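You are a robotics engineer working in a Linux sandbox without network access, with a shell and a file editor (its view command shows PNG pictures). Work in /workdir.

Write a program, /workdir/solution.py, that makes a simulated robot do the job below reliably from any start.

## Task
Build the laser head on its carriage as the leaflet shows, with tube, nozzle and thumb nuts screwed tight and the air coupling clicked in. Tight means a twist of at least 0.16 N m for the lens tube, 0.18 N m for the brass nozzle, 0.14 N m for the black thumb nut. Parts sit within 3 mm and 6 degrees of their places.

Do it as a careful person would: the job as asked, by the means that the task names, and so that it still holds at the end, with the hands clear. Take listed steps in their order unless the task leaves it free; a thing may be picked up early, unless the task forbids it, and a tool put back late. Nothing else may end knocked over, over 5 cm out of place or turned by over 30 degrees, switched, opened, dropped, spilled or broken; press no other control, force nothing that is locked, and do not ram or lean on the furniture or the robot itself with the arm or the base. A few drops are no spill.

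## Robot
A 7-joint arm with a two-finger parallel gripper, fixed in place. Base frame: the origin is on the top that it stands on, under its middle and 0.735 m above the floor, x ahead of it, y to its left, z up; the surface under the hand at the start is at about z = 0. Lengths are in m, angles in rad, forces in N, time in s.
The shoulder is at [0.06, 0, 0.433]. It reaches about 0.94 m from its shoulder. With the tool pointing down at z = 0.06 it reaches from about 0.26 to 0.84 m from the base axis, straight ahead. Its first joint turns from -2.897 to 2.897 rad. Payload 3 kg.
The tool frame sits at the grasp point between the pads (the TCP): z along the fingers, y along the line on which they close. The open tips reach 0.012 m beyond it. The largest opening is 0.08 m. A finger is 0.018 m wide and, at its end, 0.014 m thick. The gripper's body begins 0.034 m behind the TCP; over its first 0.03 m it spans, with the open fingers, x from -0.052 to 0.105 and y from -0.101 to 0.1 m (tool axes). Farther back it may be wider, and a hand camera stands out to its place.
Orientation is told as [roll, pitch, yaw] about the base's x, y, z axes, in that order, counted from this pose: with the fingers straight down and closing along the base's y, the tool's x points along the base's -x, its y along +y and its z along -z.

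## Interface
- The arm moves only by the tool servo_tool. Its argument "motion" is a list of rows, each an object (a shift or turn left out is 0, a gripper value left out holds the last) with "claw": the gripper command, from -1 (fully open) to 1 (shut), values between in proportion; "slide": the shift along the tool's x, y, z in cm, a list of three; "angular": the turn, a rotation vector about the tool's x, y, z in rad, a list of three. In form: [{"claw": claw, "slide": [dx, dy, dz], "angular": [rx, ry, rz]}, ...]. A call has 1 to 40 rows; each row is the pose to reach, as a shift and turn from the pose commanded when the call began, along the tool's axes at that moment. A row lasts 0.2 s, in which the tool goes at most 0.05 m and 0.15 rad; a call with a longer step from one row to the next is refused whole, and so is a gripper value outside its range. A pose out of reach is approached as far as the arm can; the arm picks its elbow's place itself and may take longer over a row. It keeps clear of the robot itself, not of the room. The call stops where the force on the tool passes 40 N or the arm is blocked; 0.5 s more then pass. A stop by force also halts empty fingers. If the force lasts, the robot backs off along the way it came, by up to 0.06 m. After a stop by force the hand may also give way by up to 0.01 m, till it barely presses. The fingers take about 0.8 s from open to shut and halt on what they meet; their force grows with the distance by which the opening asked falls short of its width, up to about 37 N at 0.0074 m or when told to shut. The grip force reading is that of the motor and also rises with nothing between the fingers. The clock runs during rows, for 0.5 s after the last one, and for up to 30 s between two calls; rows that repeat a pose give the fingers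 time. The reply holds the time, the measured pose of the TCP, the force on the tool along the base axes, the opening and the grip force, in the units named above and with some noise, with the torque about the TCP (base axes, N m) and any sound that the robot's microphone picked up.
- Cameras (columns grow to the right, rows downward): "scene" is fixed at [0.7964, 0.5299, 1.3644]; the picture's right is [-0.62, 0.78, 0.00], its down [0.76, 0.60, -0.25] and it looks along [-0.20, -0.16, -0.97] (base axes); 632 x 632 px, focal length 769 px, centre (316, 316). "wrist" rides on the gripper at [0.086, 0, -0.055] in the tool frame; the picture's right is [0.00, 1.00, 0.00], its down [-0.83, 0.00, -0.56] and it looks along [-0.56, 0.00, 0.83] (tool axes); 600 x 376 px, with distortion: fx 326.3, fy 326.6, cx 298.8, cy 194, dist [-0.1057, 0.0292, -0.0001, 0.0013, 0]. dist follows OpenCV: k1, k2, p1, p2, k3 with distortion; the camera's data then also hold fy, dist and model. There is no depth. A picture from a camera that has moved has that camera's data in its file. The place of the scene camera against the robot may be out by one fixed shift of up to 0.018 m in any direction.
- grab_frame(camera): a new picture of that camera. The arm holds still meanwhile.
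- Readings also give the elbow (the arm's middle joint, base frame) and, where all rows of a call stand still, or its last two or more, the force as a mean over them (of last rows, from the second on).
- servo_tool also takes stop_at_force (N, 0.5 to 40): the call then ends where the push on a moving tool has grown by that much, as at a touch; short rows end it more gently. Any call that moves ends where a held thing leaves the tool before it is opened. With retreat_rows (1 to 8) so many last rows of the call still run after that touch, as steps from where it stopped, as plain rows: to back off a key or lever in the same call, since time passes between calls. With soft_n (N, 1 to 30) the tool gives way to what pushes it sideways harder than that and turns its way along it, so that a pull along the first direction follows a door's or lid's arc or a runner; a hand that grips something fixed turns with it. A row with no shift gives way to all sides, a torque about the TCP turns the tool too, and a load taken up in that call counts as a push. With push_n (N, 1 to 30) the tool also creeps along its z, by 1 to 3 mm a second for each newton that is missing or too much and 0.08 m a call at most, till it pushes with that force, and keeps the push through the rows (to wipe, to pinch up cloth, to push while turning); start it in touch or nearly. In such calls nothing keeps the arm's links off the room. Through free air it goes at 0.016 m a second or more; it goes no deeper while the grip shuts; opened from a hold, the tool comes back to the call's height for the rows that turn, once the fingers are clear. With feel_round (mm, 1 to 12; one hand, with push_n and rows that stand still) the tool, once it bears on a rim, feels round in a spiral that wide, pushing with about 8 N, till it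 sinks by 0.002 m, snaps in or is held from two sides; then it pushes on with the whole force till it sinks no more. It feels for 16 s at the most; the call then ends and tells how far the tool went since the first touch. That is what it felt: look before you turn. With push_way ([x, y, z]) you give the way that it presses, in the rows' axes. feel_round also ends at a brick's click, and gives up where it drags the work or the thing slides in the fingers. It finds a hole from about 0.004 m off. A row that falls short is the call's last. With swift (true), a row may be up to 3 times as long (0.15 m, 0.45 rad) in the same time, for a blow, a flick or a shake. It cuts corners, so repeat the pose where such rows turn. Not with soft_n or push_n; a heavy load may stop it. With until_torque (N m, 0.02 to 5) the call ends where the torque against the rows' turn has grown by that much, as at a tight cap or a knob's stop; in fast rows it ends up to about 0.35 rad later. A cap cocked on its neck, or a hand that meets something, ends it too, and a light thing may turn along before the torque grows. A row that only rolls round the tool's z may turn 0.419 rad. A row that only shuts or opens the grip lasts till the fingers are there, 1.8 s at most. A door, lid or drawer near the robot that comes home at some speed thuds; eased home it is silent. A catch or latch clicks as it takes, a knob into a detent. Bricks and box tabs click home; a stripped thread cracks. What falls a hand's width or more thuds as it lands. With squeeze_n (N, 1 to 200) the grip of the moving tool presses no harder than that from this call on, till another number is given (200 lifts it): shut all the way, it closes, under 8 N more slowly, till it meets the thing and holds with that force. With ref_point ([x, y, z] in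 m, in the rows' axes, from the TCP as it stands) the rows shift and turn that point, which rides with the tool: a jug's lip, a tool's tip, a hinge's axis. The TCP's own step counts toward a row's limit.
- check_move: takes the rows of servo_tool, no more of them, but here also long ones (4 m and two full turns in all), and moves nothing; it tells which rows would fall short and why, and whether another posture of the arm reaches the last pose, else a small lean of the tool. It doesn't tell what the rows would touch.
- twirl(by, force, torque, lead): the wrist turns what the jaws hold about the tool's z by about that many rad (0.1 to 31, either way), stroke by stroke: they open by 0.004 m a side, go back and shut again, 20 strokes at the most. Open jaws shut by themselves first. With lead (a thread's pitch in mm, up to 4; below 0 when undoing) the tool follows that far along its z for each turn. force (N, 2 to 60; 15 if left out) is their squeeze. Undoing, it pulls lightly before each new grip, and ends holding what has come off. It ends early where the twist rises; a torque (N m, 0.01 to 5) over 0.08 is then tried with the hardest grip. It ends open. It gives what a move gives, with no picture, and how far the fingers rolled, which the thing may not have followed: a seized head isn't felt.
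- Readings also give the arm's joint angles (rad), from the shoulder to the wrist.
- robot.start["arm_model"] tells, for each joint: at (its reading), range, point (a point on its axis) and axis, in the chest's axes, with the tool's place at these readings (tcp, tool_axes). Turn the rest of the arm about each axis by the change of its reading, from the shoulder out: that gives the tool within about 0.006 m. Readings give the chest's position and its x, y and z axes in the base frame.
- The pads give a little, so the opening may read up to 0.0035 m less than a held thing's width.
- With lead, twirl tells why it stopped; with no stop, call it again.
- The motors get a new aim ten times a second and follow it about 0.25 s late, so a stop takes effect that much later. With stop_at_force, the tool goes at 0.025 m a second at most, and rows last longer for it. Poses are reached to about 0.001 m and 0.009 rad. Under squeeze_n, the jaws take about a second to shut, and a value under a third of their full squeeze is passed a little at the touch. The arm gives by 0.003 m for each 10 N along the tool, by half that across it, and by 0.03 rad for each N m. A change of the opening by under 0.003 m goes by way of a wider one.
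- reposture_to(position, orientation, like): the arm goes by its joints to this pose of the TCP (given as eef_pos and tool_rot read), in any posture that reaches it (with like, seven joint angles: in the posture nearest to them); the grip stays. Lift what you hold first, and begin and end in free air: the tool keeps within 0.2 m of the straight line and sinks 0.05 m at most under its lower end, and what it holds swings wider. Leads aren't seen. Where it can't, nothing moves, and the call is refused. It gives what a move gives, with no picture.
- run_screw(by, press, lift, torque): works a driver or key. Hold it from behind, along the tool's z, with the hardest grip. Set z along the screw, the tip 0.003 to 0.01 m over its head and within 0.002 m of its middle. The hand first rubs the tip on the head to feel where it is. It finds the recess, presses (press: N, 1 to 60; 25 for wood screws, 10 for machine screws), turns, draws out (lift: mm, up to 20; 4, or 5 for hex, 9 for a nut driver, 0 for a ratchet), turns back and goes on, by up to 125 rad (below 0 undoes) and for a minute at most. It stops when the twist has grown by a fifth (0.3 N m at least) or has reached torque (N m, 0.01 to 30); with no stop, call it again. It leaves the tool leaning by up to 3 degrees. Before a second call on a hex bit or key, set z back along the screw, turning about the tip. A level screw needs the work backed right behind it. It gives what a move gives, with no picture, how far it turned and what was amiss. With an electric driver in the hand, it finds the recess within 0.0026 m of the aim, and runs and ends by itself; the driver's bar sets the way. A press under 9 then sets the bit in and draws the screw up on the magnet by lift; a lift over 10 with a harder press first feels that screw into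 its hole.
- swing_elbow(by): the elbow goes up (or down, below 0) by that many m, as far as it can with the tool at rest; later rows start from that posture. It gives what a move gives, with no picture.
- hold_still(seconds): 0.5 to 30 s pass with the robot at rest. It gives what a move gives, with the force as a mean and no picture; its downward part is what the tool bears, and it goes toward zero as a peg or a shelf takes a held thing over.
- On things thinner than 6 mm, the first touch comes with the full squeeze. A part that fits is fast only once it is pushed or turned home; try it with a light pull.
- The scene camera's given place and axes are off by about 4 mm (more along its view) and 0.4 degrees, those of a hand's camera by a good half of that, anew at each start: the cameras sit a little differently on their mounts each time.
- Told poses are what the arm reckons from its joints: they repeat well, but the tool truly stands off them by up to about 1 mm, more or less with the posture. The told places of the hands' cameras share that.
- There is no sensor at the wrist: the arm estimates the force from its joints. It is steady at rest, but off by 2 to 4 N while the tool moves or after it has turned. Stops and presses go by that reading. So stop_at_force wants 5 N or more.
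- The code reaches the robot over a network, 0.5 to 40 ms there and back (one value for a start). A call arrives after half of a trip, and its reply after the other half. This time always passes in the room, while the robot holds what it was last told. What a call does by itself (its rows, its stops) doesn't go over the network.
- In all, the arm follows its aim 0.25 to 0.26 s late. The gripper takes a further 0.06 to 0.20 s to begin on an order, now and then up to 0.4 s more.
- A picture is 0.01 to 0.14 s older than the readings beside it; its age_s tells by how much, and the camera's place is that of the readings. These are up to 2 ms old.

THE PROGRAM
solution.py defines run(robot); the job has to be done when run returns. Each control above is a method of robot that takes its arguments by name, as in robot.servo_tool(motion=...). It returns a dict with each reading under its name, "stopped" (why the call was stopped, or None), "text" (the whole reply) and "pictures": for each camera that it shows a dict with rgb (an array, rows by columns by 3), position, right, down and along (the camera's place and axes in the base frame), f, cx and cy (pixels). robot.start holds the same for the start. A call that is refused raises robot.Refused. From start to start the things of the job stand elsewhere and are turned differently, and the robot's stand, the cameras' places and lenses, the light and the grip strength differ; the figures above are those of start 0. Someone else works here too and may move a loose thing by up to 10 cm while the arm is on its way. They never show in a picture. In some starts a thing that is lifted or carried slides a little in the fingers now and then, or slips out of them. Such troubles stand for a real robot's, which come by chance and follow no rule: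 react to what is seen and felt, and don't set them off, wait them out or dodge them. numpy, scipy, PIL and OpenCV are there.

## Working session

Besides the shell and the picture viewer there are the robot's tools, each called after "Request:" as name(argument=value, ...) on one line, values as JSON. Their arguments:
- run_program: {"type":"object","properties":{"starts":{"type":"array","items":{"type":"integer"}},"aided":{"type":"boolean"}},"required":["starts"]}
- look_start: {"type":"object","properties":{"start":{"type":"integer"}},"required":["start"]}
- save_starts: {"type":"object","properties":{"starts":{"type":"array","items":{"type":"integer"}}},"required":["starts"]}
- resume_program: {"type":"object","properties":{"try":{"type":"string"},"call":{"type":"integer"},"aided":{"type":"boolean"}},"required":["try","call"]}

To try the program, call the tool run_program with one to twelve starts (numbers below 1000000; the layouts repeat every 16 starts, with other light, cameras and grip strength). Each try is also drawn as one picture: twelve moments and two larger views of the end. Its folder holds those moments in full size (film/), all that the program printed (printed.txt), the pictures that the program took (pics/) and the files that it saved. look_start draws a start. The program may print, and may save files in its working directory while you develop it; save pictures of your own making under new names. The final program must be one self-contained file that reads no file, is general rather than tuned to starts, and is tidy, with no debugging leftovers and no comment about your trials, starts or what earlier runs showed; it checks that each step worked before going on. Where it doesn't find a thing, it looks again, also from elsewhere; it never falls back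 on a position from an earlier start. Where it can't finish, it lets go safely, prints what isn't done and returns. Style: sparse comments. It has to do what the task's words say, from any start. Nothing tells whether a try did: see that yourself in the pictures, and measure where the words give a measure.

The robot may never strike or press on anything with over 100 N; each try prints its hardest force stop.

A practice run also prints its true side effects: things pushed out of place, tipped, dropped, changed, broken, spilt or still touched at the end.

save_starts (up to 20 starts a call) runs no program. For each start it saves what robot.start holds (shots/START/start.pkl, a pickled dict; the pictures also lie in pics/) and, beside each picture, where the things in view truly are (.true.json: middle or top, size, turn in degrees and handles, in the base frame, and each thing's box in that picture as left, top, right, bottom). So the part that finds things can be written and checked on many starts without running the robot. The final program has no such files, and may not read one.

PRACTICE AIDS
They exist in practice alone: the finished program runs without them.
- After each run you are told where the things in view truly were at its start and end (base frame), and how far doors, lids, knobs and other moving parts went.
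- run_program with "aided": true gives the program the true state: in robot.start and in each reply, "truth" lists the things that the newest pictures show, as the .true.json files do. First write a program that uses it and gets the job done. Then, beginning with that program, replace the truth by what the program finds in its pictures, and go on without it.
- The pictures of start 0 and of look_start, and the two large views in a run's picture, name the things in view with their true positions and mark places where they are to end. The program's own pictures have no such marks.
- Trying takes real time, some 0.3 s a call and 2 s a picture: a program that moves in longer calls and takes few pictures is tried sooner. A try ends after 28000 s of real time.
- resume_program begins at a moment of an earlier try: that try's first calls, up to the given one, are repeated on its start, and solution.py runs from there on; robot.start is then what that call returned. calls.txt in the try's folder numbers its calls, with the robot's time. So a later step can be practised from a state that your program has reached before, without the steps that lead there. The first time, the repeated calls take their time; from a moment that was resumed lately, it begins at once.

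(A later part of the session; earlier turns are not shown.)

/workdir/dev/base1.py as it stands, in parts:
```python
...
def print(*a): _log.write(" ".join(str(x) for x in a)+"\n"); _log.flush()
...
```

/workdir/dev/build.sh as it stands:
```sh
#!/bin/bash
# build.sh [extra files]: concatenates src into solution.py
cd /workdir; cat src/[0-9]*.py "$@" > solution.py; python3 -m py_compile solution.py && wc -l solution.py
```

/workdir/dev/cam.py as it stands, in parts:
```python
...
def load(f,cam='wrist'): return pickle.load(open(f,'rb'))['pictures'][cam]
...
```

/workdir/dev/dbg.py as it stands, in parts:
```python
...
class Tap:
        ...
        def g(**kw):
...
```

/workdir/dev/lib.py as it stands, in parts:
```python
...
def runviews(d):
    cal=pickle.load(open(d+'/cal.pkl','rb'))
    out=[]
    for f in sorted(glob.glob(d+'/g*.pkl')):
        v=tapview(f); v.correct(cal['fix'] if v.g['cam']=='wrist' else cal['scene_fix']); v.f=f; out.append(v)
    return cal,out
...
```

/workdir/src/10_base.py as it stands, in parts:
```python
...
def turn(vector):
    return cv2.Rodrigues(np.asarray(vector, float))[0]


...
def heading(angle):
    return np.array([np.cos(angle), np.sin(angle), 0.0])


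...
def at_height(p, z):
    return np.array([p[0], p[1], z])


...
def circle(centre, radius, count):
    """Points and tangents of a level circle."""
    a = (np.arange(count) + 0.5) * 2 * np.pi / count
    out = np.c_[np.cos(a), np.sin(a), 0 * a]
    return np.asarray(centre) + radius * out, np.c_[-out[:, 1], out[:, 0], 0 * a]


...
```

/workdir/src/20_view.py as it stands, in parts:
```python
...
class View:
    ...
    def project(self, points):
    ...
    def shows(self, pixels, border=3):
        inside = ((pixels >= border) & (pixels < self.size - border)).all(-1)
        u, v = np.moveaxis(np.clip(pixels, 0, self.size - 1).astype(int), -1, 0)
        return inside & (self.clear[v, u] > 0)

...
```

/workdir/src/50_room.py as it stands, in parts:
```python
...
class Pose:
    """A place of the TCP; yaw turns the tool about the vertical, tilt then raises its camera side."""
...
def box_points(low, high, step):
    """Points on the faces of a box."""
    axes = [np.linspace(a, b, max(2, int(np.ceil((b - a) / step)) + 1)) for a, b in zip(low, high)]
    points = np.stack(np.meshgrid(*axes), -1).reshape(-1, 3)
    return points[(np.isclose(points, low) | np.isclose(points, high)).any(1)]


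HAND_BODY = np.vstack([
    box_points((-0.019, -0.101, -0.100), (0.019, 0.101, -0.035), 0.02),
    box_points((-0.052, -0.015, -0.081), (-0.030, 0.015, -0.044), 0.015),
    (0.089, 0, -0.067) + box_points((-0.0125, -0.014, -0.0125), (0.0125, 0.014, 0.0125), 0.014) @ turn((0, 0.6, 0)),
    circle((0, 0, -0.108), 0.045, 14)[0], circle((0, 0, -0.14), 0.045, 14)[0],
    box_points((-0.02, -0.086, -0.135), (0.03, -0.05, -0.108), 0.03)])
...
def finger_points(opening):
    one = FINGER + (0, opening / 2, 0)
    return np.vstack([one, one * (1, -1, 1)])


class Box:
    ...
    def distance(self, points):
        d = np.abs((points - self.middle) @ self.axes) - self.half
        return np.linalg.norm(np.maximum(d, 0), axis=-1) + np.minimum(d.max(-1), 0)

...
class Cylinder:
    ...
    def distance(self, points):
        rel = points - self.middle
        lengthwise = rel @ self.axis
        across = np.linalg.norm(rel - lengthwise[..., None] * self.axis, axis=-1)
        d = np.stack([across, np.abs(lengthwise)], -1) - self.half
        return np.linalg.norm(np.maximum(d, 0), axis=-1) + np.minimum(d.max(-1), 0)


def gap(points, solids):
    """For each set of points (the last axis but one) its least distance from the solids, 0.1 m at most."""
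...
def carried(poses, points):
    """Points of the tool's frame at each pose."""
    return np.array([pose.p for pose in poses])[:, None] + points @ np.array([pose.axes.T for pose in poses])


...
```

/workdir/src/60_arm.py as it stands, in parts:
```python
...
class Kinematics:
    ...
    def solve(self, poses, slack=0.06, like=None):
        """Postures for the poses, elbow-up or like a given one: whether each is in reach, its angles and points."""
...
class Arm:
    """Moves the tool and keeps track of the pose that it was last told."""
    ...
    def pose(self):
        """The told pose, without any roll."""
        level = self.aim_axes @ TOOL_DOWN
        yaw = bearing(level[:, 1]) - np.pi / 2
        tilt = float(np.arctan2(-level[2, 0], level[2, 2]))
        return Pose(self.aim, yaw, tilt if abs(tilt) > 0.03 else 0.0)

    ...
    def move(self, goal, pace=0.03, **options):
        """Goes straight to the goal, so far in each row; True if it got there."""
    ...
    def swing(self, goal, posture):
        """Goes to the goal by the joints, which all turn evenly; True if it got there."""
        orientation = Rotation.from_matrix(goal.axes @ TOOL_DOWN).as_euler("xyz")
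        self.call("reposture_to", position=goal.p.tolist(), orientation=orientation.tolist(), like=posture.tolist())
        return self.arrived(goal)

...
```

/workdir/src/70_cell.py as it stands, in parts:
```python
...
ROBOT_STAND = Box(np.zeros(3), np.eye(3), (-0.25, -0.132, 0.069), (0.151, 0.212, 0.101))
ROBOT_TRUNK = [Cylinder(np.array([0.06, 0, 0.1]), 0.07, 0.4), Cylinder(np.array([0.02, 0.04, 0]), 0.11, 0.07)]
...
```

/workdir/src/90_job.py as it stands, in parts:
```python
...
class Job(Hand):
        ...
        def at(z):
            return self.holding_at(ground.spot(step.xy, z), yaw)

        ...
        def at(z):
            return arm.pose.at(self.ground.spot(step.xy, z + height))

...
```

```bash
cd /workdir && echo == 12; tail -32 runs/016_start12/log.txt | head -24 | cut -c1-260; echo == 25;  grep -A14 "STEP right spacer" runs/016_start25/log.txt | cut -c1-260; echo == 27; grep -A8 "STEP pointer" runs/016_start27/log.txt | cut -c1-420; echo == 19; grep -A30 "STEP right spacer" runs/016_start19/log.txt | cut -c1-300
```

```text
== 12
IN left wheel [  0.7   0.2 -43.8] 0.044
  #73 servo 1  153.3 [0.5173, 0.2191, 0.0573] [-0.002, -0.007, 1.403] F [0.3, -0.6, 0.5] o 0.0371 0.1 q [0.7, 0.0, 2.3, -0.0, 0.2, -1.0] 
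FAST left wheel True
  #74 servo 5  154.9 [0.5172, 0.2191, 0.0936] [-0.003, 0.002, 1.403] F [-1.2, -0.7, -0.9] o 0.0371 0.1 q [0.6, -0.0, 2.3, -0.0, 0.3, -0.9] 
  #75 servo 1  156.0 [0.5173, 0.2191, 0.0936] [-0.003, 0.002, 1.403] F [-1.4, -0.9, -1.0] o 0.0141 0.1 q [0.6, -0.0, 2.3, -0.0, 0.3, -0.9] 
  #76 servo 1  156.7 [0.5174, 0.2202, 0.0937] [-0.003, 0.002, 1.403] F [-1.1, -1.4, -0.3] o 0.0141 0.1 q [0.6, -0.0, 2.3, -0.0, 0.3, -0.9] 
  #77 servo 8 {'stop_at_force': 5} 158.8 [0.5173, 0.2203, 0.073] [-0.003, 0.002, 1.403] F [0.4, 0.5, 1.0] o 0.0141 0.1 q [0.6, 0.0, 2.3, -0.0, 0.2, -0.9] 
  #78 servo 7 {'stop_at_force': 5.0} 160.7 [0.5177, 0.2202, 0.0673] [-0.003, 0.002, 1.403] F [0.5, 0.3, 0.4] o 0.0141 0.1 q [0.7, 0.0, 2.3, -0.0, 0.2, -0.9] ["stopped in row 7: the force on the tool changed by as much as was asked; the commanded pose now lies 
  #79 servo 5  162.2 [0.5161, 0.219, 0.0967] [0.005, 0.002, 1.403] F [0.2, 1.2, -0.9] o 0.0141 0.1 q [0.6, 0.0, 2.3, -0.0, 0.3, -0.9] 
FOOT left wheel -0.2
STEP right wheel call 79
  ! choose_grip Trouble the wheel cannot be gripped where it is
  ! pick Trouble the wheel cannot be gripped where it is
  ! choose_grip Trouble the wheel cannot be gripped where it is
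  ! pick Trouble the wheel cannot be gripped where it is
  ! choose_grip Trouble the wheel cannot be gripped where it is
  ! pick Trouble the wheel cannot be gripped where it is
  ! choose_grip Trouble the wheel cannot be gripped where it is
  ! pick Trouble the wheel cannot be gripped where it is
  ! choose_grip Trouble the wheel cannot be gripped where it is
  ! pick Trouble the wheel cannot be gripped where it is
  ! choose_grip Trouble the wheel cannot be gripped where it is
  ! pick Trouble the wheel cannot be gripped where it is
  ! choose_grip Trouble the wheel cannot be gripped where it is
== 25
STEP right spacer call 46
  grip spacer [ 0.345  -0.0633  0.0163] upright tw 37 tilt -0.50 open 0.028 then -0.50 upright
  ! travel Trouble there is no clear way
  ! pick Trouble there is no clear way
  grip spacer [ 0.345  -0.0633  0.0163] upright tw 37 tilt -0.50 open 0.028 then -0.50 upright
  ! travel Trouble there is no clear way
  ! pick Trouble there is no clear way
  grip spacer [ 0.345  -0.0633  0.0163] upright tw 37 tilt -0.50 open 0.028 then -0.50 upright
  ! travel Trouble there is no clear way
  ! pick Trouble there is no clear way
  grip spacer [ 0.345  -0.0633  0.0163] upright tw 37 tilt -0.50 open 0.028 then -0.50 upright
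  ! travel Trouble there is no clear way
  ! pick Trouble there is no clear way
  grip spacer [ 0.345  -0.0633  0.0163] upright tw 37 tilt -0.50 open 0.028 then -0.50 upright
  ! travel Trouble there is no clear way
== 27
STEP pointer call 181
  grip pointer [ 0.1831 -0.0415  0.032 ] upright tw 31 tilt 0.50 open 0.024 then 0.50 upright
  #182 servo 1  651.9 [0.4352, 0.1839, 0.1221] [0.002, 0.0, -0.789] F [-0.2, -0.7, -2.5] o 0.0011 0.1 q [0.4, -0.0, 2.6, 0.0, 0.1, 1.2] 
  #183 servo 1  652.8 [0.4353, 0.1839, 0.122] [0.002, 0.0, -0.789] F [-0.3, -0.7, -2.0] o 0.0241 0.1 q [0.4, -0.0, 2.6, 0.0, 0.1, 1.2] 
  #184 repos 0  655.3 [0.2325, -0.0313, 0.1248] [0.003, 0.501, 0.213] F [-2.2, 0.0, -1.0] o 0.0241 0.0 q [0.2, 0.4, 3.0, -0.6, 0.5, 0.1] 
  #185 servo 4  656.6 [0.2134, -0.0349, 0.09] [0.002, 0.501, 0.209] F [-3.0, 0.1, 0.5] o 0.0241 0.1 q [0.4, 0.2, 3.0, -0.9, 0.4, 0.4] ["out of reach, approached as far as the arm can: row 4 (row 4: the arm would meet the robot's body; short by 0.011 m and 0.0 rad)"]
  ! travel Trouble a move ended early (out of reach)
  ! pick Trouble a move ended early (out of reach)
  grip pointer [ 0.1831 -0.0415  0.032 ] upright tw 31 tilt 0.50 open 0.024 then 0.50 upright
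== 19
STEP right spacer call 57
  grip spacer [ 0.4252 -0.1907  0.0159] upright tw -20 tilt 0.35 open 0.028 then 0.35 upright
  #58 servo 1  122.2 [0.5205, -0.281, 0.0974] [-0.002, 0.002, 2.014] F [2.2, 0.6, 0.8] o 0.011 0.0 q [0.6, 0.0, 2.2, -0.0, 0.3, -2.5] 
  #59 servo 1  123.3 [0.5205, -0.281, 0.0974] [-0.002, 0.002, 2.014] F [2.1, -0.1, 0.9] o 0.0281 0.0 q [0.6, 0.0, 2.2, -0.0, 0.3, -2.5] 
  #60 repos 0  127.7 [0.4378, -0.2043, 0.0997] [-0.003, 0.349, -0.845] F [-0.2, -1.5, 4.2] o 0.0281 0.1 q [0.5, -0.0, 2.3, 0.2, 0.6, 0.1] 
  #61 servo 4  128.9 [0.438, -0.2042, 0.0672] [-0.004, 0.349, -0.843] F [0.5, -2.3, 4.3] o 0.0281 0.0 q [0.6, -0.0, 2.3, 0.2, 0.6, 0.1] 
  #62 picture wrist right spacer
  saw nut(0.366 -0.149 t1.24 v1.50) wheel(0.358 -0.331 t1.05 v1.50) nozzle(0.614 -0.148 t0.56 v1.50) spacer(0.424 -0.190 t0.99 v1.28)
  grip spacer [ 0.4244 -0.1904  0.015 ] upright tw -20 tilt 0.20 open 0.022 then 0.20 upright
  #63 servo 1  131.2 [0.4379, -0.2042, 0.0673] [-0.004, 0.349, -0.843] F [1.9, -2.1, 3.7] o 0.0224 0.1 q [0.6, -0.0, 2.3, 0.2, 0.6, 0.1] 
  #64 servo 4  132.5 [0.4301, -0.1965, 0.0542] [0.002, 0.201, -0.839] F [0.7, -3.5, 4.7] o 0.0224 0.0 q [0.6, 0.0, 2.4, 0.2, 0.3, 0.1] 
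  #65 servo 10 {'stop_at_force': 8} 134.6 [0.4267, -0.1921, 0.0298] [0.002, 0.197, -0.838] F [-1.3, 0.6, 2.3] o 0.0224 0.1 q [0.7, 0.0, 2.4, 0.2, 0.3, 0.1] ["stopped in row 8: the force on the tool changed by as much as was asked; the commanded pose now lies on the row's line, as far along as the to
  #66 servo 1  135.3 [0.4267, -0.1922, 0.0298] [0.002, 0.199, -0.838] F [0.2, 0.7, 1.3] o 0.0224 0.1 q [0.7, 0.0, 2.4, 0.2, 0.3, 0.1] 
  #67 servo 4  136.6 [0.4317, -0.199, 0.0691] [0.0, 0.202, -0.838] F [-0.2, 1.3, -0.6] o 0.0224 0.1 q [0.6, -0.0, 2.4, 0.2, 0.3, 0.1] 
  grip spacer [ 0.4244 -0.1904  0.015 ] upright tw -20 tilt 0.20 open 0.022 then 0.20 upright
  #68 repos 0  137.5 [0.4316, -0.1993, 0.0689] [0.002, 0.202, -0.838] F [-0.6, 2.1, -0.2] o 0.0224 0.1 q [0.6, -0.0, 2.4, 0.2, 0.3, 0.1] 
  #69 picture wrist right spacer
  saw nozzle(0.613 -0.148 t0.92 v1.50) nut(0.366 -0.149 t1.37 v1.50) wheel(0.358 -0.331 t1.06 v1.50) spacer(0.424 -0.191 t1.01 v1.50)
  grip spacer [ 0.4242 -0.1906  0.015 ] upright tw -20 tilt 0.20 open 0.022 then 0.20 upright
  #70 servo 4  139.8 [0.4292, -0.1965, 0.0544] [0.001, 0.203, -0.84] F [0.0, 2.4, -1.0] o 0.0224 0.1 q [0.6, 0.0, 2.4, 0.2, 0.3, 0.1] 
  #71 servo 10 {'stop_at_force': 8} 141.9 [0.4263, -0.1929, 0.0302] [0.001, 0.201, -0.84] F [0.5, -2.7, 2.0] o 0.0224 0.2 q [0.7, 0.0, 2.4, 0.2, 0.3, 0.1] ["stopped in row 8: the force on the tool changed by as much as was asked; the commanded pose now lies on the row's line, as far along as the too
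  #72 servo 1  142.6 [0.4263, -0.193, 0.0303] [0.002, 0.202, -0.838] F [0.6, -3.2, 2.3] o 0.0224 0.2 q [0.7, 0.0, 2.4, 0.2, 0.3, 0.1] 
  #73 servo 4  143.9 [0.4314, -0.1985, 0.069] [0.002, 0.202, -0.838] F [0.9, -1.6, 0.8] o 0.0224 0.0 q [0.6, -0.0, 2.4, 0.2, 0.3, 0.1] 
  grip spacer [ 0.4242 -0.1906  0.015 ] upright tw -20 tilt 0.20 open 0.022 then 0.20 upright
  #74 repos 0  144.7 [0.4313, -0.1985, 0.0688] [0.002, 0.202, -0.838] F [0.8, -1.5, 0.7] o 0.0224 0.0 q [0.6, -0.0, 2.4, 0.2, 0.3, 0.1] 
  #75 picture wrist right spacer
  saw nozzle(0.613 -0.148 t0.93 v1.50) nut(0.366 -0.149 t1.37 v1.50) wheel(0.357 -0.330 t1.04 v1.50) spacer(0.424 -0.190 t0.97 v1.50)
  grip spacer [ 0.424  -0.1904  0.015 ] upright tw -20 tilt 0.20 open 0.028 then 0.20 upright
  #76 servo 1  146.5 [0.4313, -0.1985, 0.0688] [0.002, 0.202, -0.838] F [1.1, -1.6, 0.8] o 0.0281 0.0 q [0.6, -0.0, 2.4, 0.2, 0.3, 0.1] 
  #77 servo 4  147.8 [0.4298, -0.1966, 0.0546] [0.0, 0.202, -0.838] F [-0.2, -1.5, 2.1] o 0.0281 0.0 q [0.6, 0.0, 2.4, 0.2, 0.3, 0.1] 
  #78 servo 10 {'stop_at_force': 8} 149.9 [0.4266, -0.1926, 0.03] [0.002, 0.2, -0.838] F [2.1, 0.1, 0.7] o 0.0281 0.0 q [0.7, 0.0, 2.4, 0.2, 0.3, 0.1] ["stopped in row 8: the force on the tool changed by as much as was asked; the commanded pose now lies on the row's line, as far along as the tool go
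```

```bash
cd /workdir && grep -n "force stop\|stopped: the force\|40 N\|passed" runs/016_start19/log.txt | cut -c1-330 | head -8; grep -A16 "STEP pointer" runs/016_start27/log.txt | tail -8 | cut -c1-300; grep -h "^MAP" runs/016_start{12,19,25}/log.txt | cut -c1-120; cd dev; python3 - <<'E'
from lib import *
ims=[]
for d,ns in (('016_start19',(62,69)),('016_start12',None),('016_start25',None)):
    cal,vs=runviews('/workdir/runs/'+d)
    if ns: ims+= [v.rgb for v in vs if int(v.f[-8:-4]) in ns]
    else:
        tgt=np.array([0.164,0.054,0.006]) if '12' in d else np.array([0.345,-0.06,0.005])
        c=[v for v in vs if v.g['cam']=='wrist' and v.shows(v.project(tgt),20)]
        print(d,[v.f[-8:] for v in c]); ims.append(c[-1].rgb)
cv2.imwrite('/workdir/v/a.png',np.vstack([np.hstack(ims[:2]),np.hstack(ims[2:4])])[...,::-1])
E
```

```text
382:  #259 servo 10 {'stop_at_force': 8} 361.0 [0.4262, -0.1926, 0.0298] [0.0, 0.197, -0.838] F [-1.1, 1.1, 0.0] o 0.0224 0.0 q [0.7, 0.0, 2.4, 0.2, 0.3, 0.1] ['stops so far: 1, the hardest at 40 N', 'stopped in row 8: the force on the tool passed its limit at 40 N (the readings are from after the stop); the commanded pose is no
383:  #260 servo 1  361.7 [0.4261, -0.1926, 0.0298] [0.0, 0.199, -0.838] F [-1.3, 1.1, 0.0] o 0.0224 0.0 q [0.7, 0.0, 2.4, 0.2, 0.3, 0.1] ['stops so far: 1, the hardest at 40 N']
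384:  #261 servo 4  363.0 [0.4318, -0.1985, 0.0691] [0.0, 0.199, -0.838] F [0.6, 0.8, 0.2] o 0.0224 0.1 q [0.6, -0.0, 2.4, 0.2, 0.3, 0.1] ['stops so far: 1, the hardest at 40 N']
386:  #262 repos 0  364.1 [0.4317, -0.1985, 0.0689] [0.0, 0.199, -0.838] F [0.1, 0.7, 0.2] o 0.0224 0.0 q [0.6, -0.0, 2.4, 0.2, 0.3, 0.1] ['stops so far: 1, the hardest at 40 N']
390:  #264 servo 4  366.0 [0.4294, -0.1967, 0.0547] [0.0, 0.198, -0.84] F [-0.1, 1.1, 0.3] o 0.0224 0.0 q [0.6, 0.0, 2.4, 0.2, 0.3, 0.1] ['stops so far: 1, the hardest at 40 N']
391:  #265 servo 10 {'stop_at_force': 8} 368.1 [0.4266, -0.1926, 0.0299] [0.002, 0.194, -0.84] F [-0.2, -0.4, 2.4] o 0.0224 0.0 q [0.7, 0.0, 2.4, 0.2, 0.2, 0.1] ['stops so far: 1, the hardest at 40 N', "stopped in row 8: the force on the tool changed by as much as was asked; the commanded pose now lies on the row's line, as far 
392:  #266 servo 1  368.8 [0.4265, -0.1925, 0.03] [0.0, 0.195, -0.838] F [0.2, -0.5, 2.0] o 0.0224 0.0 q [0.7, 0.0, 2.4, 0.2, 0.3, 0.1] ['stops so far: 1, the hardest at 40 N']
393:  #267 servo 4  370.1 [0.4311, -0.1984, 0.0681] [0.0, 0.204, -0.838] F [-0.5, -1.1, -1.8] o 0.0224 0.0 q [0.6, -0.0, 2.4, 0.2, 0.3, 0.1] ['stops so far: 1, the hardest at 40 N']
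  REFUSED reposture_to {'position': [0.2089235555107413, -0.03604369320207691, 0.08026704090397052], 'orientation': [0.0, 0.5, 0.20943951023931953], 'like': [-0.2767305234955368, 0.3856214062027842, -0.030527262923009713, 2.9813891662118515, -0.8197356073550014, 0.3143364089031579, 0.329324013850077
  ! travel Trouble reposture_to was refused (it found no way there; nothing moved)
  ! pick Trouble reposture_to was refused (it found no way there; nothing moved)
  grip pointer [ 0.1831 -0.0415  0.032 ] upright tw 31 tilt 0.50 open 0.024 then 0.50 upright
  REFUSED reposture_to {'position': [0.2089235555107413, -0.03604369320207691, 0.08026704090397052], 'orientation': [0.0, 0.5, 0.20943951023931953], 'like': [-0.2767305234955368, 0.3856214062027842, -0.030527262923009713, 2.9813891662118515, -0.8197356073550014, 0.3143364089031579, 0.329324013850077
  ! travel Trouble reposture_to was refused (it found no way there; nothing moved)
  ! pick Trouble reposture_to was refused (it found no way there; nothing moved)
  grip pointer [ 0.1831 -0.0415  0.032 ] upright tw 31 tilt 0.50 open 0.024 then 0.50 upright
MAP [0.4789 0.1856 0.    ] 180.1587959764463 [-0.0008 -0.0017  0.0017  0.0025 -0.0015 -0.0011] True slide(0.677 0.273 t1
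MAP [ 0.4705 -0.2791  0.    ] 135.39882174473357 [ 0.0022 -0.0012 -0.0045  0.0014 -0.0065  0.0056] True wheel(0.698 -0.3
MAP [0.3845 0.2929 0.    ] 225.0277612160054 [ 0.      0.0002  0.0019 -0.0016  0.0019 -0.0002] True nozzle(0.444 0.441 t
016_start12 ['0014.pkl', '0022.pkl']
016_start25 ['0016.pkl']
```

View /workdir/v/a.png

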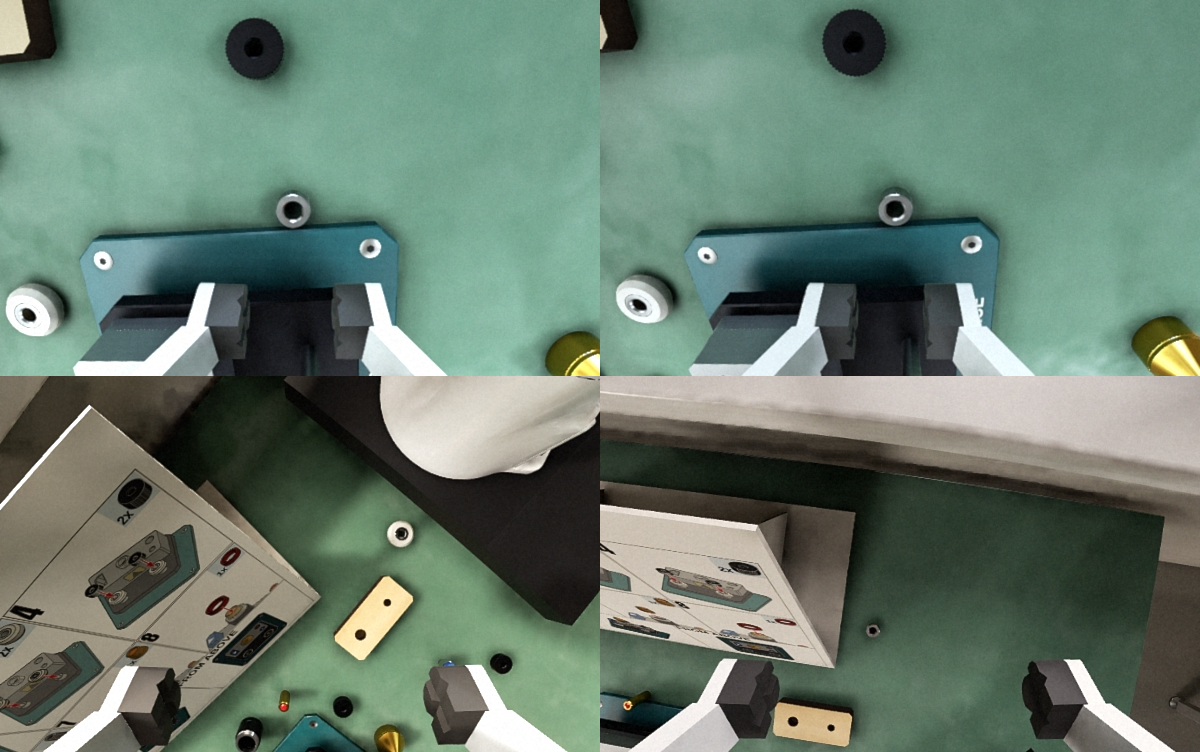

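```bash
cd /workdir && cat > dev/exp.py <<'E'

def run(robot):
    arm=Arm(robot); rng=np.random.default_rng(1); out=[]
    arm.move(arm.pose.at(at_height(arm.tcp,0.33)))
    for tw0 in (0,1.57,3.14,-1.2):
        g=Pose([0.36,0.12,0.33],0.38+tw0); arm.swing(g,arm.kin.solve([g])[1][0])
        n=0
        while n<110:
            az=rng.uniform(-0.9,1.1); tw=tw0+rng.uniform(-0.8,0.5 if tw0>3 else 0.8); tilt=rng.uniform(0.2,0.95)*(1 if np.cos(tw)>0 else -0.66)
            z=rng.choice([0.018,0.035,0.07]); sh=at_height(arm.kin.shoulder,z)
            a=Pose(sh+0.33*heading(az),az+tw,tilt); b=Pose(sh+0.04*heading(az),az+tw,tilt)
            if not arm.kin.solve([a])[0][0]: continue
            n+=1
            rows=[{"slide": ((p.p - arm.aim) @ arm.aim_axes * 100).tolist(),"angular": Rotation.from_matrix(arm.aim_axes.T @ p.axes).as_rotvec().tolist()} for p in (a,b)]
            r=robot.check_move(motion=rows); out.append((az,tw,tilt,z,r['text']))
    _pk.dump((out,{k:v for k,v in robot.start.items() if k not in('pictures','truth')}),open('probe.pkl','wb'))
E
dev/build.sh dev/dbg.py dev/exp.py
```

```text
1818 solution.py
```

Request:
run_program(starts=[12], aided=true)

```text
start 12: the program ran to its end; ended at 24 s after 445 calls; force stops 0; side effects: none; picture: runs/017_start12/film.png
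truly, at the start (base frame, m): blue mirror slide middle [0.677, 0.273, 0.018], turned -9.0 degrees; red dot pointer middle [0.401, 0.072, 0.017], turned 113.0 degrees; mounted lens middle [0.592, 0.161, 0.008], turned -19.0 degrees; red seal ring middle [0.721, 0.131, 0.004], turned -68.0 degrees; steel spacer middle [0.576, 0.243, 0.005], turned -168.0 degrees; white guide wheel middle [0.164, 0.054, 0.006], turned 85.0 degrees; steel spacer middle [0.563, 0.29, 0.005], turned 179.0 degrees; white guide wheel middle [0.398, 0.291, 0.006], turned 72.0 degrees; air coupling middle [0.249, 0.195, 0.015], turned 87.0 degrees; lens tube middle [0.462, 0.066, 0.018], turned 100.0 degrees; brass nozzle middle [0.364, 0.206, 0.021], turned 102.0 degrees; black thumb nut middle [0.204, 0.253, 0.007], turned -6.0 degrees; black thumb nut middle [0.366, 0.133, 0.007], turned -17.0 degrees; leaflet middle [0.477, -0.091, 0.133], turned 174.0 degrees
truly, at the end (base frame, m): blue mirror slide middle [0.677, 0.273, 0.018], turned -9.0 degrees; red dot pointer middle [0.401, 0.072, 0.017], turned 113.0 degrees; mounted lens middle [0.592, 0.161, 0.008], turned -19.0 degrees; red seal ring middle [0.721, 0.131, 0.004], turned -68.0 degrees; steel spacer middle [0.576, 0.243, 0.005], turned -168.0 degrees; white guide wheel middle [0.164, 0.054, 0.006], turned 85.0 degrees; steel spacer middle [0.563, 0.29, 0.005], turned 179.0 degrees; white guide wheel middle [0.398, 0.291, 0.006], turned 72.0 degrees; air coupling middle [0.249, 0.195, 0.015], turned 87.0 degrees; lens tube middle [0.462, 0.066, 0.018], turned 100.0 degrees; brass nozzle middle [0.364, 0.206, 0.021], turned 102.0 degrees; black thumb nut middle [0.204, 0.253, 0.007], turned -6.0 degrees; black thumb nut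 middle [0.366, 0.133, 0.007], turned -17.0 degrees; drilled block middle [0.26, 0.09, 0.008], turned 180.0 degrees; leaflet middle [0.477, -0.091, 0.133], turned 174.0 degrees
```

```bash
cd /workdir/dev && cat > t14.py <<'E'
from lib import *
import re,collections
out,start=pickle.load(open('/workdir/runs/017_start12/probe.pkl','rb'))
print(out[0][4]); print(out[200][4]); 
c=collections.Counter(re.sub(r'[\d.]+','#',o[4])[:150] for o in out); print(c.most_common(6))
E
python3 t14.py
```

```text
would fall short: row 2 (row 2: the arm would meet the robot's body; short by 0.118 m and 0.0 rad; no clear posture reaches the last pose from here)
would fall short: row 2 (row 2: the arm would meet the robot's body; short by 0.24 m and 0.0 rad; no clear posture reaches the last pose from here)
[("would fall short: row # (row #: the arm would meet the robot's body; short by # m and # rad; no clear posture reaches the last pose from here)", 429), ('would fall short: row # (row #: joint #, # at its end (# is at the shoulder); short by # m and # rad; no clear posture reaches the last pose from here', 11)]
```

```bash
cd /workdir/dev && cat > t14.py <<'E'
from lib import *
import re,collections
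out,start=pickle.load(open('/workdir/runs/017_start12/probe.pkl','rb'))
kin=Kinematics(start); rows=[]
for az,tw,tilt,z,t in out:
    if 'body' not in t or 'row 1' in t: continue
    short=float(re.search(r'short by ([\d.]+) m',t)[1]); r=0.04+short
    p=Pose(at_height(kin.shoulder,z)+r*heading(az),az+tw,tilt)
    ok,q,pts=kin.solve([p],0.0)
    body=carried([p],HAND_BODY); fing=carried([p],finger_points(0.08))
    rows.append((az,tw,tilt,z,r,gap(body,[ROBOT_STAND])[0],gap(body,ROBOT_TRUNK[:1])[0],gap(body,ROBOT_TRUNK[1:])[0],gap(fing,[ROBOT_STAND]+ROBOT_TRUNK)[0],q[0,3],q[0,5],np.hypot(*(pts[0,4]-kin.shoulder)[:2]),np.hypot(*(pts[0,6]-kin.shoulder)[:2])))
R=np.array(rows); np.set_printoptions(precision=3)
print('az tw tilt z r | stand trunk foot fing | q4 q6 wrist_r flange_r')
for lo,hi in((-0.8,0.8),(0.8,2.3),(2.3,4),(-2.1,-0.8)):
    S=R[(R[:,1]>lo)&(R[:,1]<hi)]; S=S[np.argsort(S[:,0])]; print(S[::len(S)//16])
E
python3 t14.py
```

```text
az tw tilt z r | stand trunk foot fing | q4 q6 wrist_r flange_r
[[-0.86  -0.669  0.362  0.035  0.176 -0.003  0.045  0.071  0.006  2.781  0.211  0.232  0.205]
 [-0.775  0.226  0.839  0.035  0.131 -0.     0.034  0.084  0.013  2.772  0.545  0.226  0.204]
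 [-0.651  0.374  0.341  0.07   0.173  0.033  0.028  0.092  0.026  2.922  0.159  0.204  0.205]
 [-0.543 -0.166  0.204  0.035  0.185  0.001  0.024  0.059  0.024  2.992 -0.323  0.142  0.205]
 [-0.413 -0.01   0.592  0.018  0.146  0.01   0.027  0.057  0.03   2.859  0.185  0.189  0.202]
 [-0.329  0.397  0.532  0.07   0.156  0.052  0.029  0.083  0.04   2.945  0.319  0.197  0.204]
 [-0.156 -0.037  0.296  0.035  0.179  0.014  0.028  0.058  0.071  2.973 -0.169  0.155  0.208]
 [-0.045 -0.604  0.924  0.035  0.129 -0.002  0.038  0.069  0.013  2.73   0.655  0.236  0.2  ]
 [ 0.122  0.405  0.311  0.035  0.173  0.014  0.026  0.056  0.046  2.753  0.013  0.238  0.202]
 [ 0.224 -0.18   0.794  0.018  0.129  0.018  0.028  0.055  0.042  2.769  0.444  0.216  0.2  ]
 [ 0.341 -0.4    0.499  0.035  0.164  0.022  0.034  0.059  0.06   2.839  0.238  0.211  0.209]
 [ 0.395 -0.489  0.831  0.07   0.135  0.038  0.036  0.076  0.014  2.842  0.626  0.225  0.203]
 [ 0.571 -0.462  0.716  0.018  0.14   0.014  0.031  0.048  0.038  2.775  0.408  0.217  0.201]
 [ 0.705 -0.494  0.261  0.018  0.226  0.001  0.077  0.054  0.068  2.728 -0.143  0.243  0.249]
 [ 0.852 -0.563  0.942  0.07   0.179  0.022  0.09   0.093 -0.001  2.666  0.846  0.285  0.251]
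 [ 0.948 -0.732  0.216  0.035  0.286  0.003  0.1    0.1    0.081  2.643  0.101  0.288  0.302]]
[[-0.86   1.232  0.786  0.018  0.152  0.001  0.032  0.017  0.02   2.73   0.599  0.228  0.188]
 [-0.692  1.4    0.303  0.018  0.209  0.002  0.043  0.055  0.031  2.665  0.284  0.267  0.216]
 [-0.575  1.922 -0.327  0.018  0.232 -0.001  0.075  0.085  0.04   2.662  0.419  0.271  0.245]
 [-0.353  1.319  0.945  0.035  0.165 -0.002  0.03   0.014  0.02   2.702  0.763  0.244  0.201]
 [-0.263  1.951 -0.315  0.07   0.187 -0.004  0.026  0.057  0.023  2.873  0.394  0.225  0.201]
 [-0.178  1.656 -0.59   0.07   0.194 -0.004  0.025  0.053  0.031  2.859  0.544  0.229  0.206]
 [-0.132  1.149  0.226  0.035  0.178 -0.004  0.023  0.017  0.027  2.72   0.203  0.253  0.188]
 [ 0.094  1.059  0.816  0.035  0.171 -0.004  0.046  0.017  0.024  2.724  0.642  0.246  0.216]
 [ 0.212  1.688 -0.197  0.035  0.193 -0.002  0.022  0.021  0.033  2.782  0.475  0.234  0.196]
 [ 0.349  1.701 -0.167  0.035  0.205  0.006  0.034  0.027  0.04   2.751  0.418  0.246  0.208]
 [ 0.474  1.297  0.655  0.035  0.224 -0.004  0.068  0.038  0.039  2.695  0.57   0.266  0.248]
 [ 0.601  1.899 -0.224  0.035  0.183 -0.006  0.021  0.013  0.018  2.827  0.649  0.217  0.191]
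 [ 0.677  1.573 -0.244  0.07   0.206  0.003  0.035  0.039  0.015  2.804  0.249  0.25   0.208]
 [ 0.728  1.517  0.405  0.018  0.259 -0.008  0.09   0.054  0.043  2.614  0.369  0.29   0.264]
 [ 0.812  1.462  0.203  0.035  0.264 -0.005  0.093  0.056  0.029  2.595  0.15   0.305  0.267]
 [ 0.883  1.441  0.399  0.035  0.298 -0.005  0.1    0.086  0.034  2.593  0.358  0.309  0.305]
 [ 0.949  0.884  0.317  0.035  0.301 -0.001  0.1    0.099  0.025  2.615  0.25   0.301  0.322]
 [ 1.048  1.042  0.66   0.035  0.294 -0.002  0.1    0.085  0.017  2.529  0.631  0.328  0.329]]
[[-0.881  2.765 -0.593  0.018  0.171 -0.002  0.08   0.096  0.03   2.773  0.311  0.224  0.224]
 [-0.807  2.641 -0.408  0.018  0.167 -0.001  0.067  0.081  0.017  2.833 -0.057  0.2    0.203]
 [-0.745  3.554 -0.603  0.018  0.149 -0.003  0.059  0.075  0.029  2.798  0.297  0.211  0.202]
 [-0.5    2.683 -0.57   0.035  0.168 -0.001  0.074  0.094  0.007  2.819  0.326  0.22   0.218]
 [-0.369  2.59  -0.314  0.07   0.165  0.002  0.057  0.089  0.009  2.977 -0.1    0.183  0.192]
 [-0.263  3.318 -0.309  0.018  0.135  0.002  0.033  0.038  0.037  2.999 -0.357  0.118  0.165]
 [-0.161  2.509 -0.358  0.07   0.147  0.002  0.042  0.072  0.006  2.997 -0.099  0.176  0.176]
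 [-0.053  2.605 -0.282  0.018  0.147 -0.004  0.042  0.043  0.024  2.984 -0.415  0.127  0.171]
 [ 0.063  2.582 -0.555  0.018  0.125 -0.003  0.034  0.036  0.019  2.859  0.091  0.184  0.172]
 [ 0.188  3.196 -0.189  0.035  0.137 -0.001  0.027  0.027  0.023  3.037 -0.576  0.113  0.158]
 [ 0.253  2.812 -0.243  0.035  0.134 -0.002  0.024  0.029  0.03   3.021 -0.534  0.126  0.157]
 [ 0.449  2.421 -0.547  0.07   0.126  0.009  0.027  0.054 -0.001  2.964  0.355  0.186  0.169]
 [ 0.538  3.342 -0.186  0.07   0.166  0.002  0.051  0.057  0.002  3.029 -0.422  0.157  0.184]
 [ 0.707  2.941 -0.263  0.07   0.176  0.003  0.065  0.068  0.007  3.037 -0.133  0.159  0.201]
 [ 0.756  2.717 -0.25   0.035  0.179 -0.003  0.067  0.044  0.015  2.974 -0.293  0.153  0.202]
 [ 0.87   3.323 -0.588  0.035  0.229  0.003  0.1    0.1    0.006  2.693  0.441  0.271  0.284]
 [ 1.012  2.594 -0.289  0.035  0.242 -0.003  0.1    0.088  0.039  2.732  0.095  0.255  0.267]
 [ 1.051  3.408 -0.542  0.018  0.232  0.004  0.1    0.087  0.019  2.68   0.354  0.265  0.282]]
[[-0.896 -0.902  0.849  0.035  0.174 -0.003  0.063  0.063  0.008  2.693  0.67   0.257  0.228]
 [-0.732 -1.91  -0.147  0.035  0.2   -0.003  0.035  0.048  0.021  3.001 -0.534  0.124  0.205]
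 [-0.665 -1.621 -0.161  0.035  0.215 -0.005  0.044  0.061  0.024  2.977 -0.552  0.138  0.216]
 [-0.556 -1.207  0.696  0.035  0.226 -0.002  0.076  0.088  0.032  2.675  0.601  0.273  0.256]
 [-0.458 -1.239  0.38   0.035  0.214 -0.005  0.055  0.067  0.032  2.727  0.327  0.258  0.229]
 [-0.307 -1.46   0.528  0.035  0.205 -0.004  0.039  0.05   0.035  2.75   0.482  0.247  0.216]
 [-0.209 -0.925  0.357  0.07   0.171 -0.002  0.034  0.064  0.015  2.893  0.28   0.216  0.194]
 [-0.134 -1.958 -0.201  0.018  0.179 -0.004  0.022  0.016  0.031  2.978 -0.576  0.111  0.187]
 [ 0.001 -1.457  0.928  0.035  0.185 -0.003  0.033  0.034  0.03   2.692  0.782  0.249  0.21 ]
 [ 0.101 -1.275  0.386  0.07   0.18   0.001  0.016  0.048  0.026  2.88   0.353  0.222  0.194]
 [ 0.148 -1.052  0.825  0.018  0.15   0.001  0.047  0.038  0.026  2.713  0.604  0.234  0.197]
 [ 0.245 -1.272  0.207  0.07   0.191  0.007  0.023  0.047  0.035  2.813  0.195  0.245  0.198]
 [ 0.403 -1.1    0.774  0.035  0.149 -0.004  0.03   0.028  0.014  2.778  0.582  0.225  0.191]
 [ 0.599 -0.833  0.862  0.035  0.128  0.005  0.033  0.039  0.01   2.772  0.599  0.223  0.188]
 [ 0.646 -0.845  0.423  0.018  0.196  0.     0.076  0.052  0.058  2.714  0.284  0.248  0.225]
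 [ 0.807 -1.76  -0.183  0.07   0.253 -0.     0.082  0.057  0.02   2.975 -0.275  0.177  0.257]
 [ 0.86  -1.746 -0.141  0.018  0.28  -0.004  0.1    0.07   0.036  2.808 -0.36   0.202  0.283]
 [ 0.988 -1.622 -0.371  0.07   0.306 -0.005  0.1    0.09   0.02   2.828 -0.066  0.234  0.31 ]
 [ 1.081 -1.018  0.325  0.018  0.265  0.003  0.1    0.079  0.041  2.611  0.236  0.291  0.283]]
```

```bash
cd /workdir/dev && cat > t14.py <<'E'
from lib import *
import re,collections
out,start=pickle.load(open('/workdir/runs/017_start12/probe.pkl','rb'))
kin=Kinematics(start); P=[];meta=[]
for az,tw,tilt,z,t in out:
    if 'body' not in t or 'row 1' in t: continue
    short=float(re.search(r'short by ([\d.]+) m',t)[1]); r=0.04+short
    P.append(Pose(at_height(kin.shoulder,z)+r*heading(az),az+tw,tilt)); meta.append((az,tw,tilt,z,r))
meta=np.array(meta)
parts=dict(body=box_points((-0.019, -0.101, -0.100), (0.019, 0.101, -0.035), 0.006),prot=box_points((-0.052, -0.015, -0.081), (-0.030, 0.015, -0.044), 0.006),
 cam=(0.089, 0, -0.067) + box_points((-0.0125, -0.014, -0.0125), (0.0125, 0.014, 0.0125), 0.006) @ turn((0, 0.6, 0)),
 fl=np.vstack([circle((0, 0, -0.108), 0.045, 30)[0], circle((0, 0, -0.14), 0.045, 30)[0]]),plug=box_points((-0.02, -0.086, -0.135), (0.03, -0.05, -0.108), 0.008),fing=finger_points(0.08))
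sol=dict(stand=ROBOT_STAND,trunk=Cylinder(np.array([0.06, 0, 0.1]), 0.095, 0.4),foot=Cylinder(np.array([0.02, 0.04, 0]), 0.125, 0.07))
D={(a,b):gap(carried(P,x),[s]) for a,x in parts.items() for b,s in sol.items()}
keys=list(D); M=np.array([D[k] for k in keys]); who=M.argmin(0); m=M.min(0)
np.set_printoptions(precision=1)
for i,k in enumerate(keys):
    if (who==i).any(): print(k,(who==i).sum(),np.percentile(m[who==i]*1000,[0,10,50,90,100]))
np.set_printoptions(precision=3)
for k in (('cam','trunk'),('body','stand'),('prot','stand')):
    i=keys.index(k); idx=np.where(who==i)[0]; idx=idx[np.argsort(m[idx])]; 
    for j in idx[np.linspace(0,len(idx)-1,9).astype(int)]:
        pts=carried([P[j]],parts[k[0]])[0]; n=sol[k[1]].distance(pts).argmin()
        print(k,meta[j],'%.1f'%(m[j]*1000),'world',pts[n],'tool',parts[k[0]][n])
E
python3 t14.py; python3 - <<'E'
import json
for n in (12,28):
    t=json.load(open(f'/workdir/shots/{n}/pics/000_scene.true.json')); t=t if isinstance(t,list) else list(t.values())[0]
    print(n,[x['centre'] for x in t if 'wheel' in x['name']])
E
```

```text
('body', 'stand') 238 [-9.  -6.6 -3.4  1.3  7.1]
('body', 'trunk') 20 [-11.8 -10.1  -6.   -0.6   7.8]
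('body', 'foot') 3 [-9.8 -9.3 -7.2 -6.4 -6.2]
('prot', 'stand') 42 [-3.4 -3.1 -2.3 -0.5 19.7]
('prot', 'trunk') 10 [-4.  -2.7  1.2  9.9 12.1]
('cam', 'stand') 17 [-3.2 -2.6  0.2  2.2  3.1]
('cam', 'trunk') 57 [-7.1 -1.8  3.3 10.  11.9]
('fing', 'stand') 35 [-3.2 -1.9 -0.3  4.4  5.8]
('fing', 'foot') 7 [-21.9 -16.7  -5.   -2.1  -1.4]
('cam', 'trunk') [-0.041  0.296  0.317  0.018  0.167] -7.1 world [ 0.147 -0.014  0.118] tool [ 0.106  0.014 -0.07 ]
('cam', 'trunk') [-0.551 -0.024  0.482  0.018  0.155] -1.5 world [ 0.139 -0.05   0.13 ] tool [ 0.106 -0.003 -0.07 ]
('cam', 'trunk') [-0.15  -0.293  0.719  0.018  0.135] 0.9 world [ 0.154 -0.017  0.116] tool [ 0.092 -0.014 -0.05 ]
('cam', 'trunk') [-0.413 -0.01   0.592  0.018  0.146] 2.1 world [ 0.148 -0.041  0.136] tool [ 0.106 -0.003 -0.07 ]
('cam', 'trunk') [-0.344  0.66   0.586  0.07   0.144] 3.3 world [ 0.144 -0.051  0.187] tool [ 0.106  0.014 -0.07 ]
('cam', 'trunk') [-0.384  0.421  0.723  0.07   0.14 ] 6.3 world [ 0.153 -0.04   0.168] tool [ 0.092  0.014 -0.05 ]
('cam', 'trunk') [-0.371 -0.339  0.273  0.07   0.185] 7.8 world [ 0.16  -0.024  0.166] tool [ 0.106 -0.014 -0.07 ]
('cam', 'trunk') [ 0.176 -0.272  0.791  0.07   0.137] 10.0 world [0.164 0.013 0.171] tool [ 0.092 -0.014 -0.05 ]
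('cam', 'trunk') [0.401 0.17  0.226 0.07  0.196] 11.9 world [0.159 0.041 0.162] tool [ 0.106  0.014 -0.07 ]
('body', 'stand') [0.728 1.517 0.405 0.018 0.259] -9.0 world [0.142 0.15  0.092] tool [-0.019  0.101 -0.088]
('body', 'stand') [0.54  0.537 0.411 0.035 0.203] -6.2 world [0.145 0.151 0.08 ] tool [ 0.019  0.101 -0.041]
('body', 'stand') [ 0.04  -1.859 -0.408  0.018  0.183] -4.9 world [0.146 0.035 0.074] tool [-0.019 -0.101 -0.053]
('body', 'stand') [-0.696 -1.435  0.467  0.018  0.244] -4.2 world [ 0.146 -0.128  0.082] tool [ 0.003 -0.101 -0.07 ]
('body', 'stand') [-0.896 -0.902  0.849  0.035  0.174] -3.4 world [ 0.067 -0.127  0.072] tool [ 0.019 -0.101 -0.035]
('body', 'stand') [-0.582 -0.55   0.895  0.035  0.161] -2.7 world [ 0.147 -0.128  0.072] tool [ 0.019 -0.059 -0.035]
('body', 'stand') [-0.465  2.768 -0.194  0.035  0.178] -1.6 world [ 0.149 -0.127  0.073] tool [-0.019  0.083 -0.035]
('body', 'stand') [ 0.754  3.579 -0.54   0.018  0.242] 0.9 world [0.147 0.213 0.073] tool [-0.019 -0.101 -0.053]
('body', 'stand') [0.55  0.066 0.408 0.07  0.177] 7.1 world [0.154 0.176 0.108] tool [ 0.014  0.101 -0.035]
('prot', 'stand') [-0.329  3.304 -0.555  0.018  0.117] -3.4 world [ 0.148 -0.049  0.083] tool [-0.052  0.015 -0.044]
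('prot', 'stand') [-0.178  3.444 -0.303  0.018  0.128] -3.0 world [ 0.148 -0.012  0.075] tool [-0.052 -0.015 -0.044]
('prot', 'stand') [ 0.154  3.074 -0.238  0.035  0.131] -2.8 world [0.148 0.031 0.09 ] tool [-0.052 -0.015 -0.044]
('prot', 'stand') [ 0.734  2.702 -0.245  0.035  0.176] -2.6 world [0.148 0.12  0.09 ] tool [-0.052 -0.015 -0.044]
('prot', 'stand') [-0.685  3.296 -0.301  0.018  0.165] -2.3 world [ 0.149 -0.099  0.075] tool [-0.052  0.015 -0.044]
('prot', 'stand') [ 0.908  2.704 -0.617  0.018  0.18 ] -2.0 world [0.149 0.147 0.084] tool [-0.052 -0.015 -0.044]
('prot', 'stand') [ 0.64   2.291 -0.244  0.018  0.164] -1.5 world [0.15  0.091 0.073] tool [-0.052  0.015 -0.044]
('prot', 'stand') [-0.878  3.171 -0.247  0.018  0.196] -0.8 world [ 0.148 -0.131  0.073] tool [-0.052  0.015 -0.044]
('prot', 'stand') [-0.079  3.015 -0.318  0.018  0.149] 19.7 world [ 0.171 -0.019  0.076] tool [-0.052  0.015 -0.044]Traceback (most recent call last):
  File "<stdin>", line 4, in <module>
TypeError: 'float' object is not iterable
```

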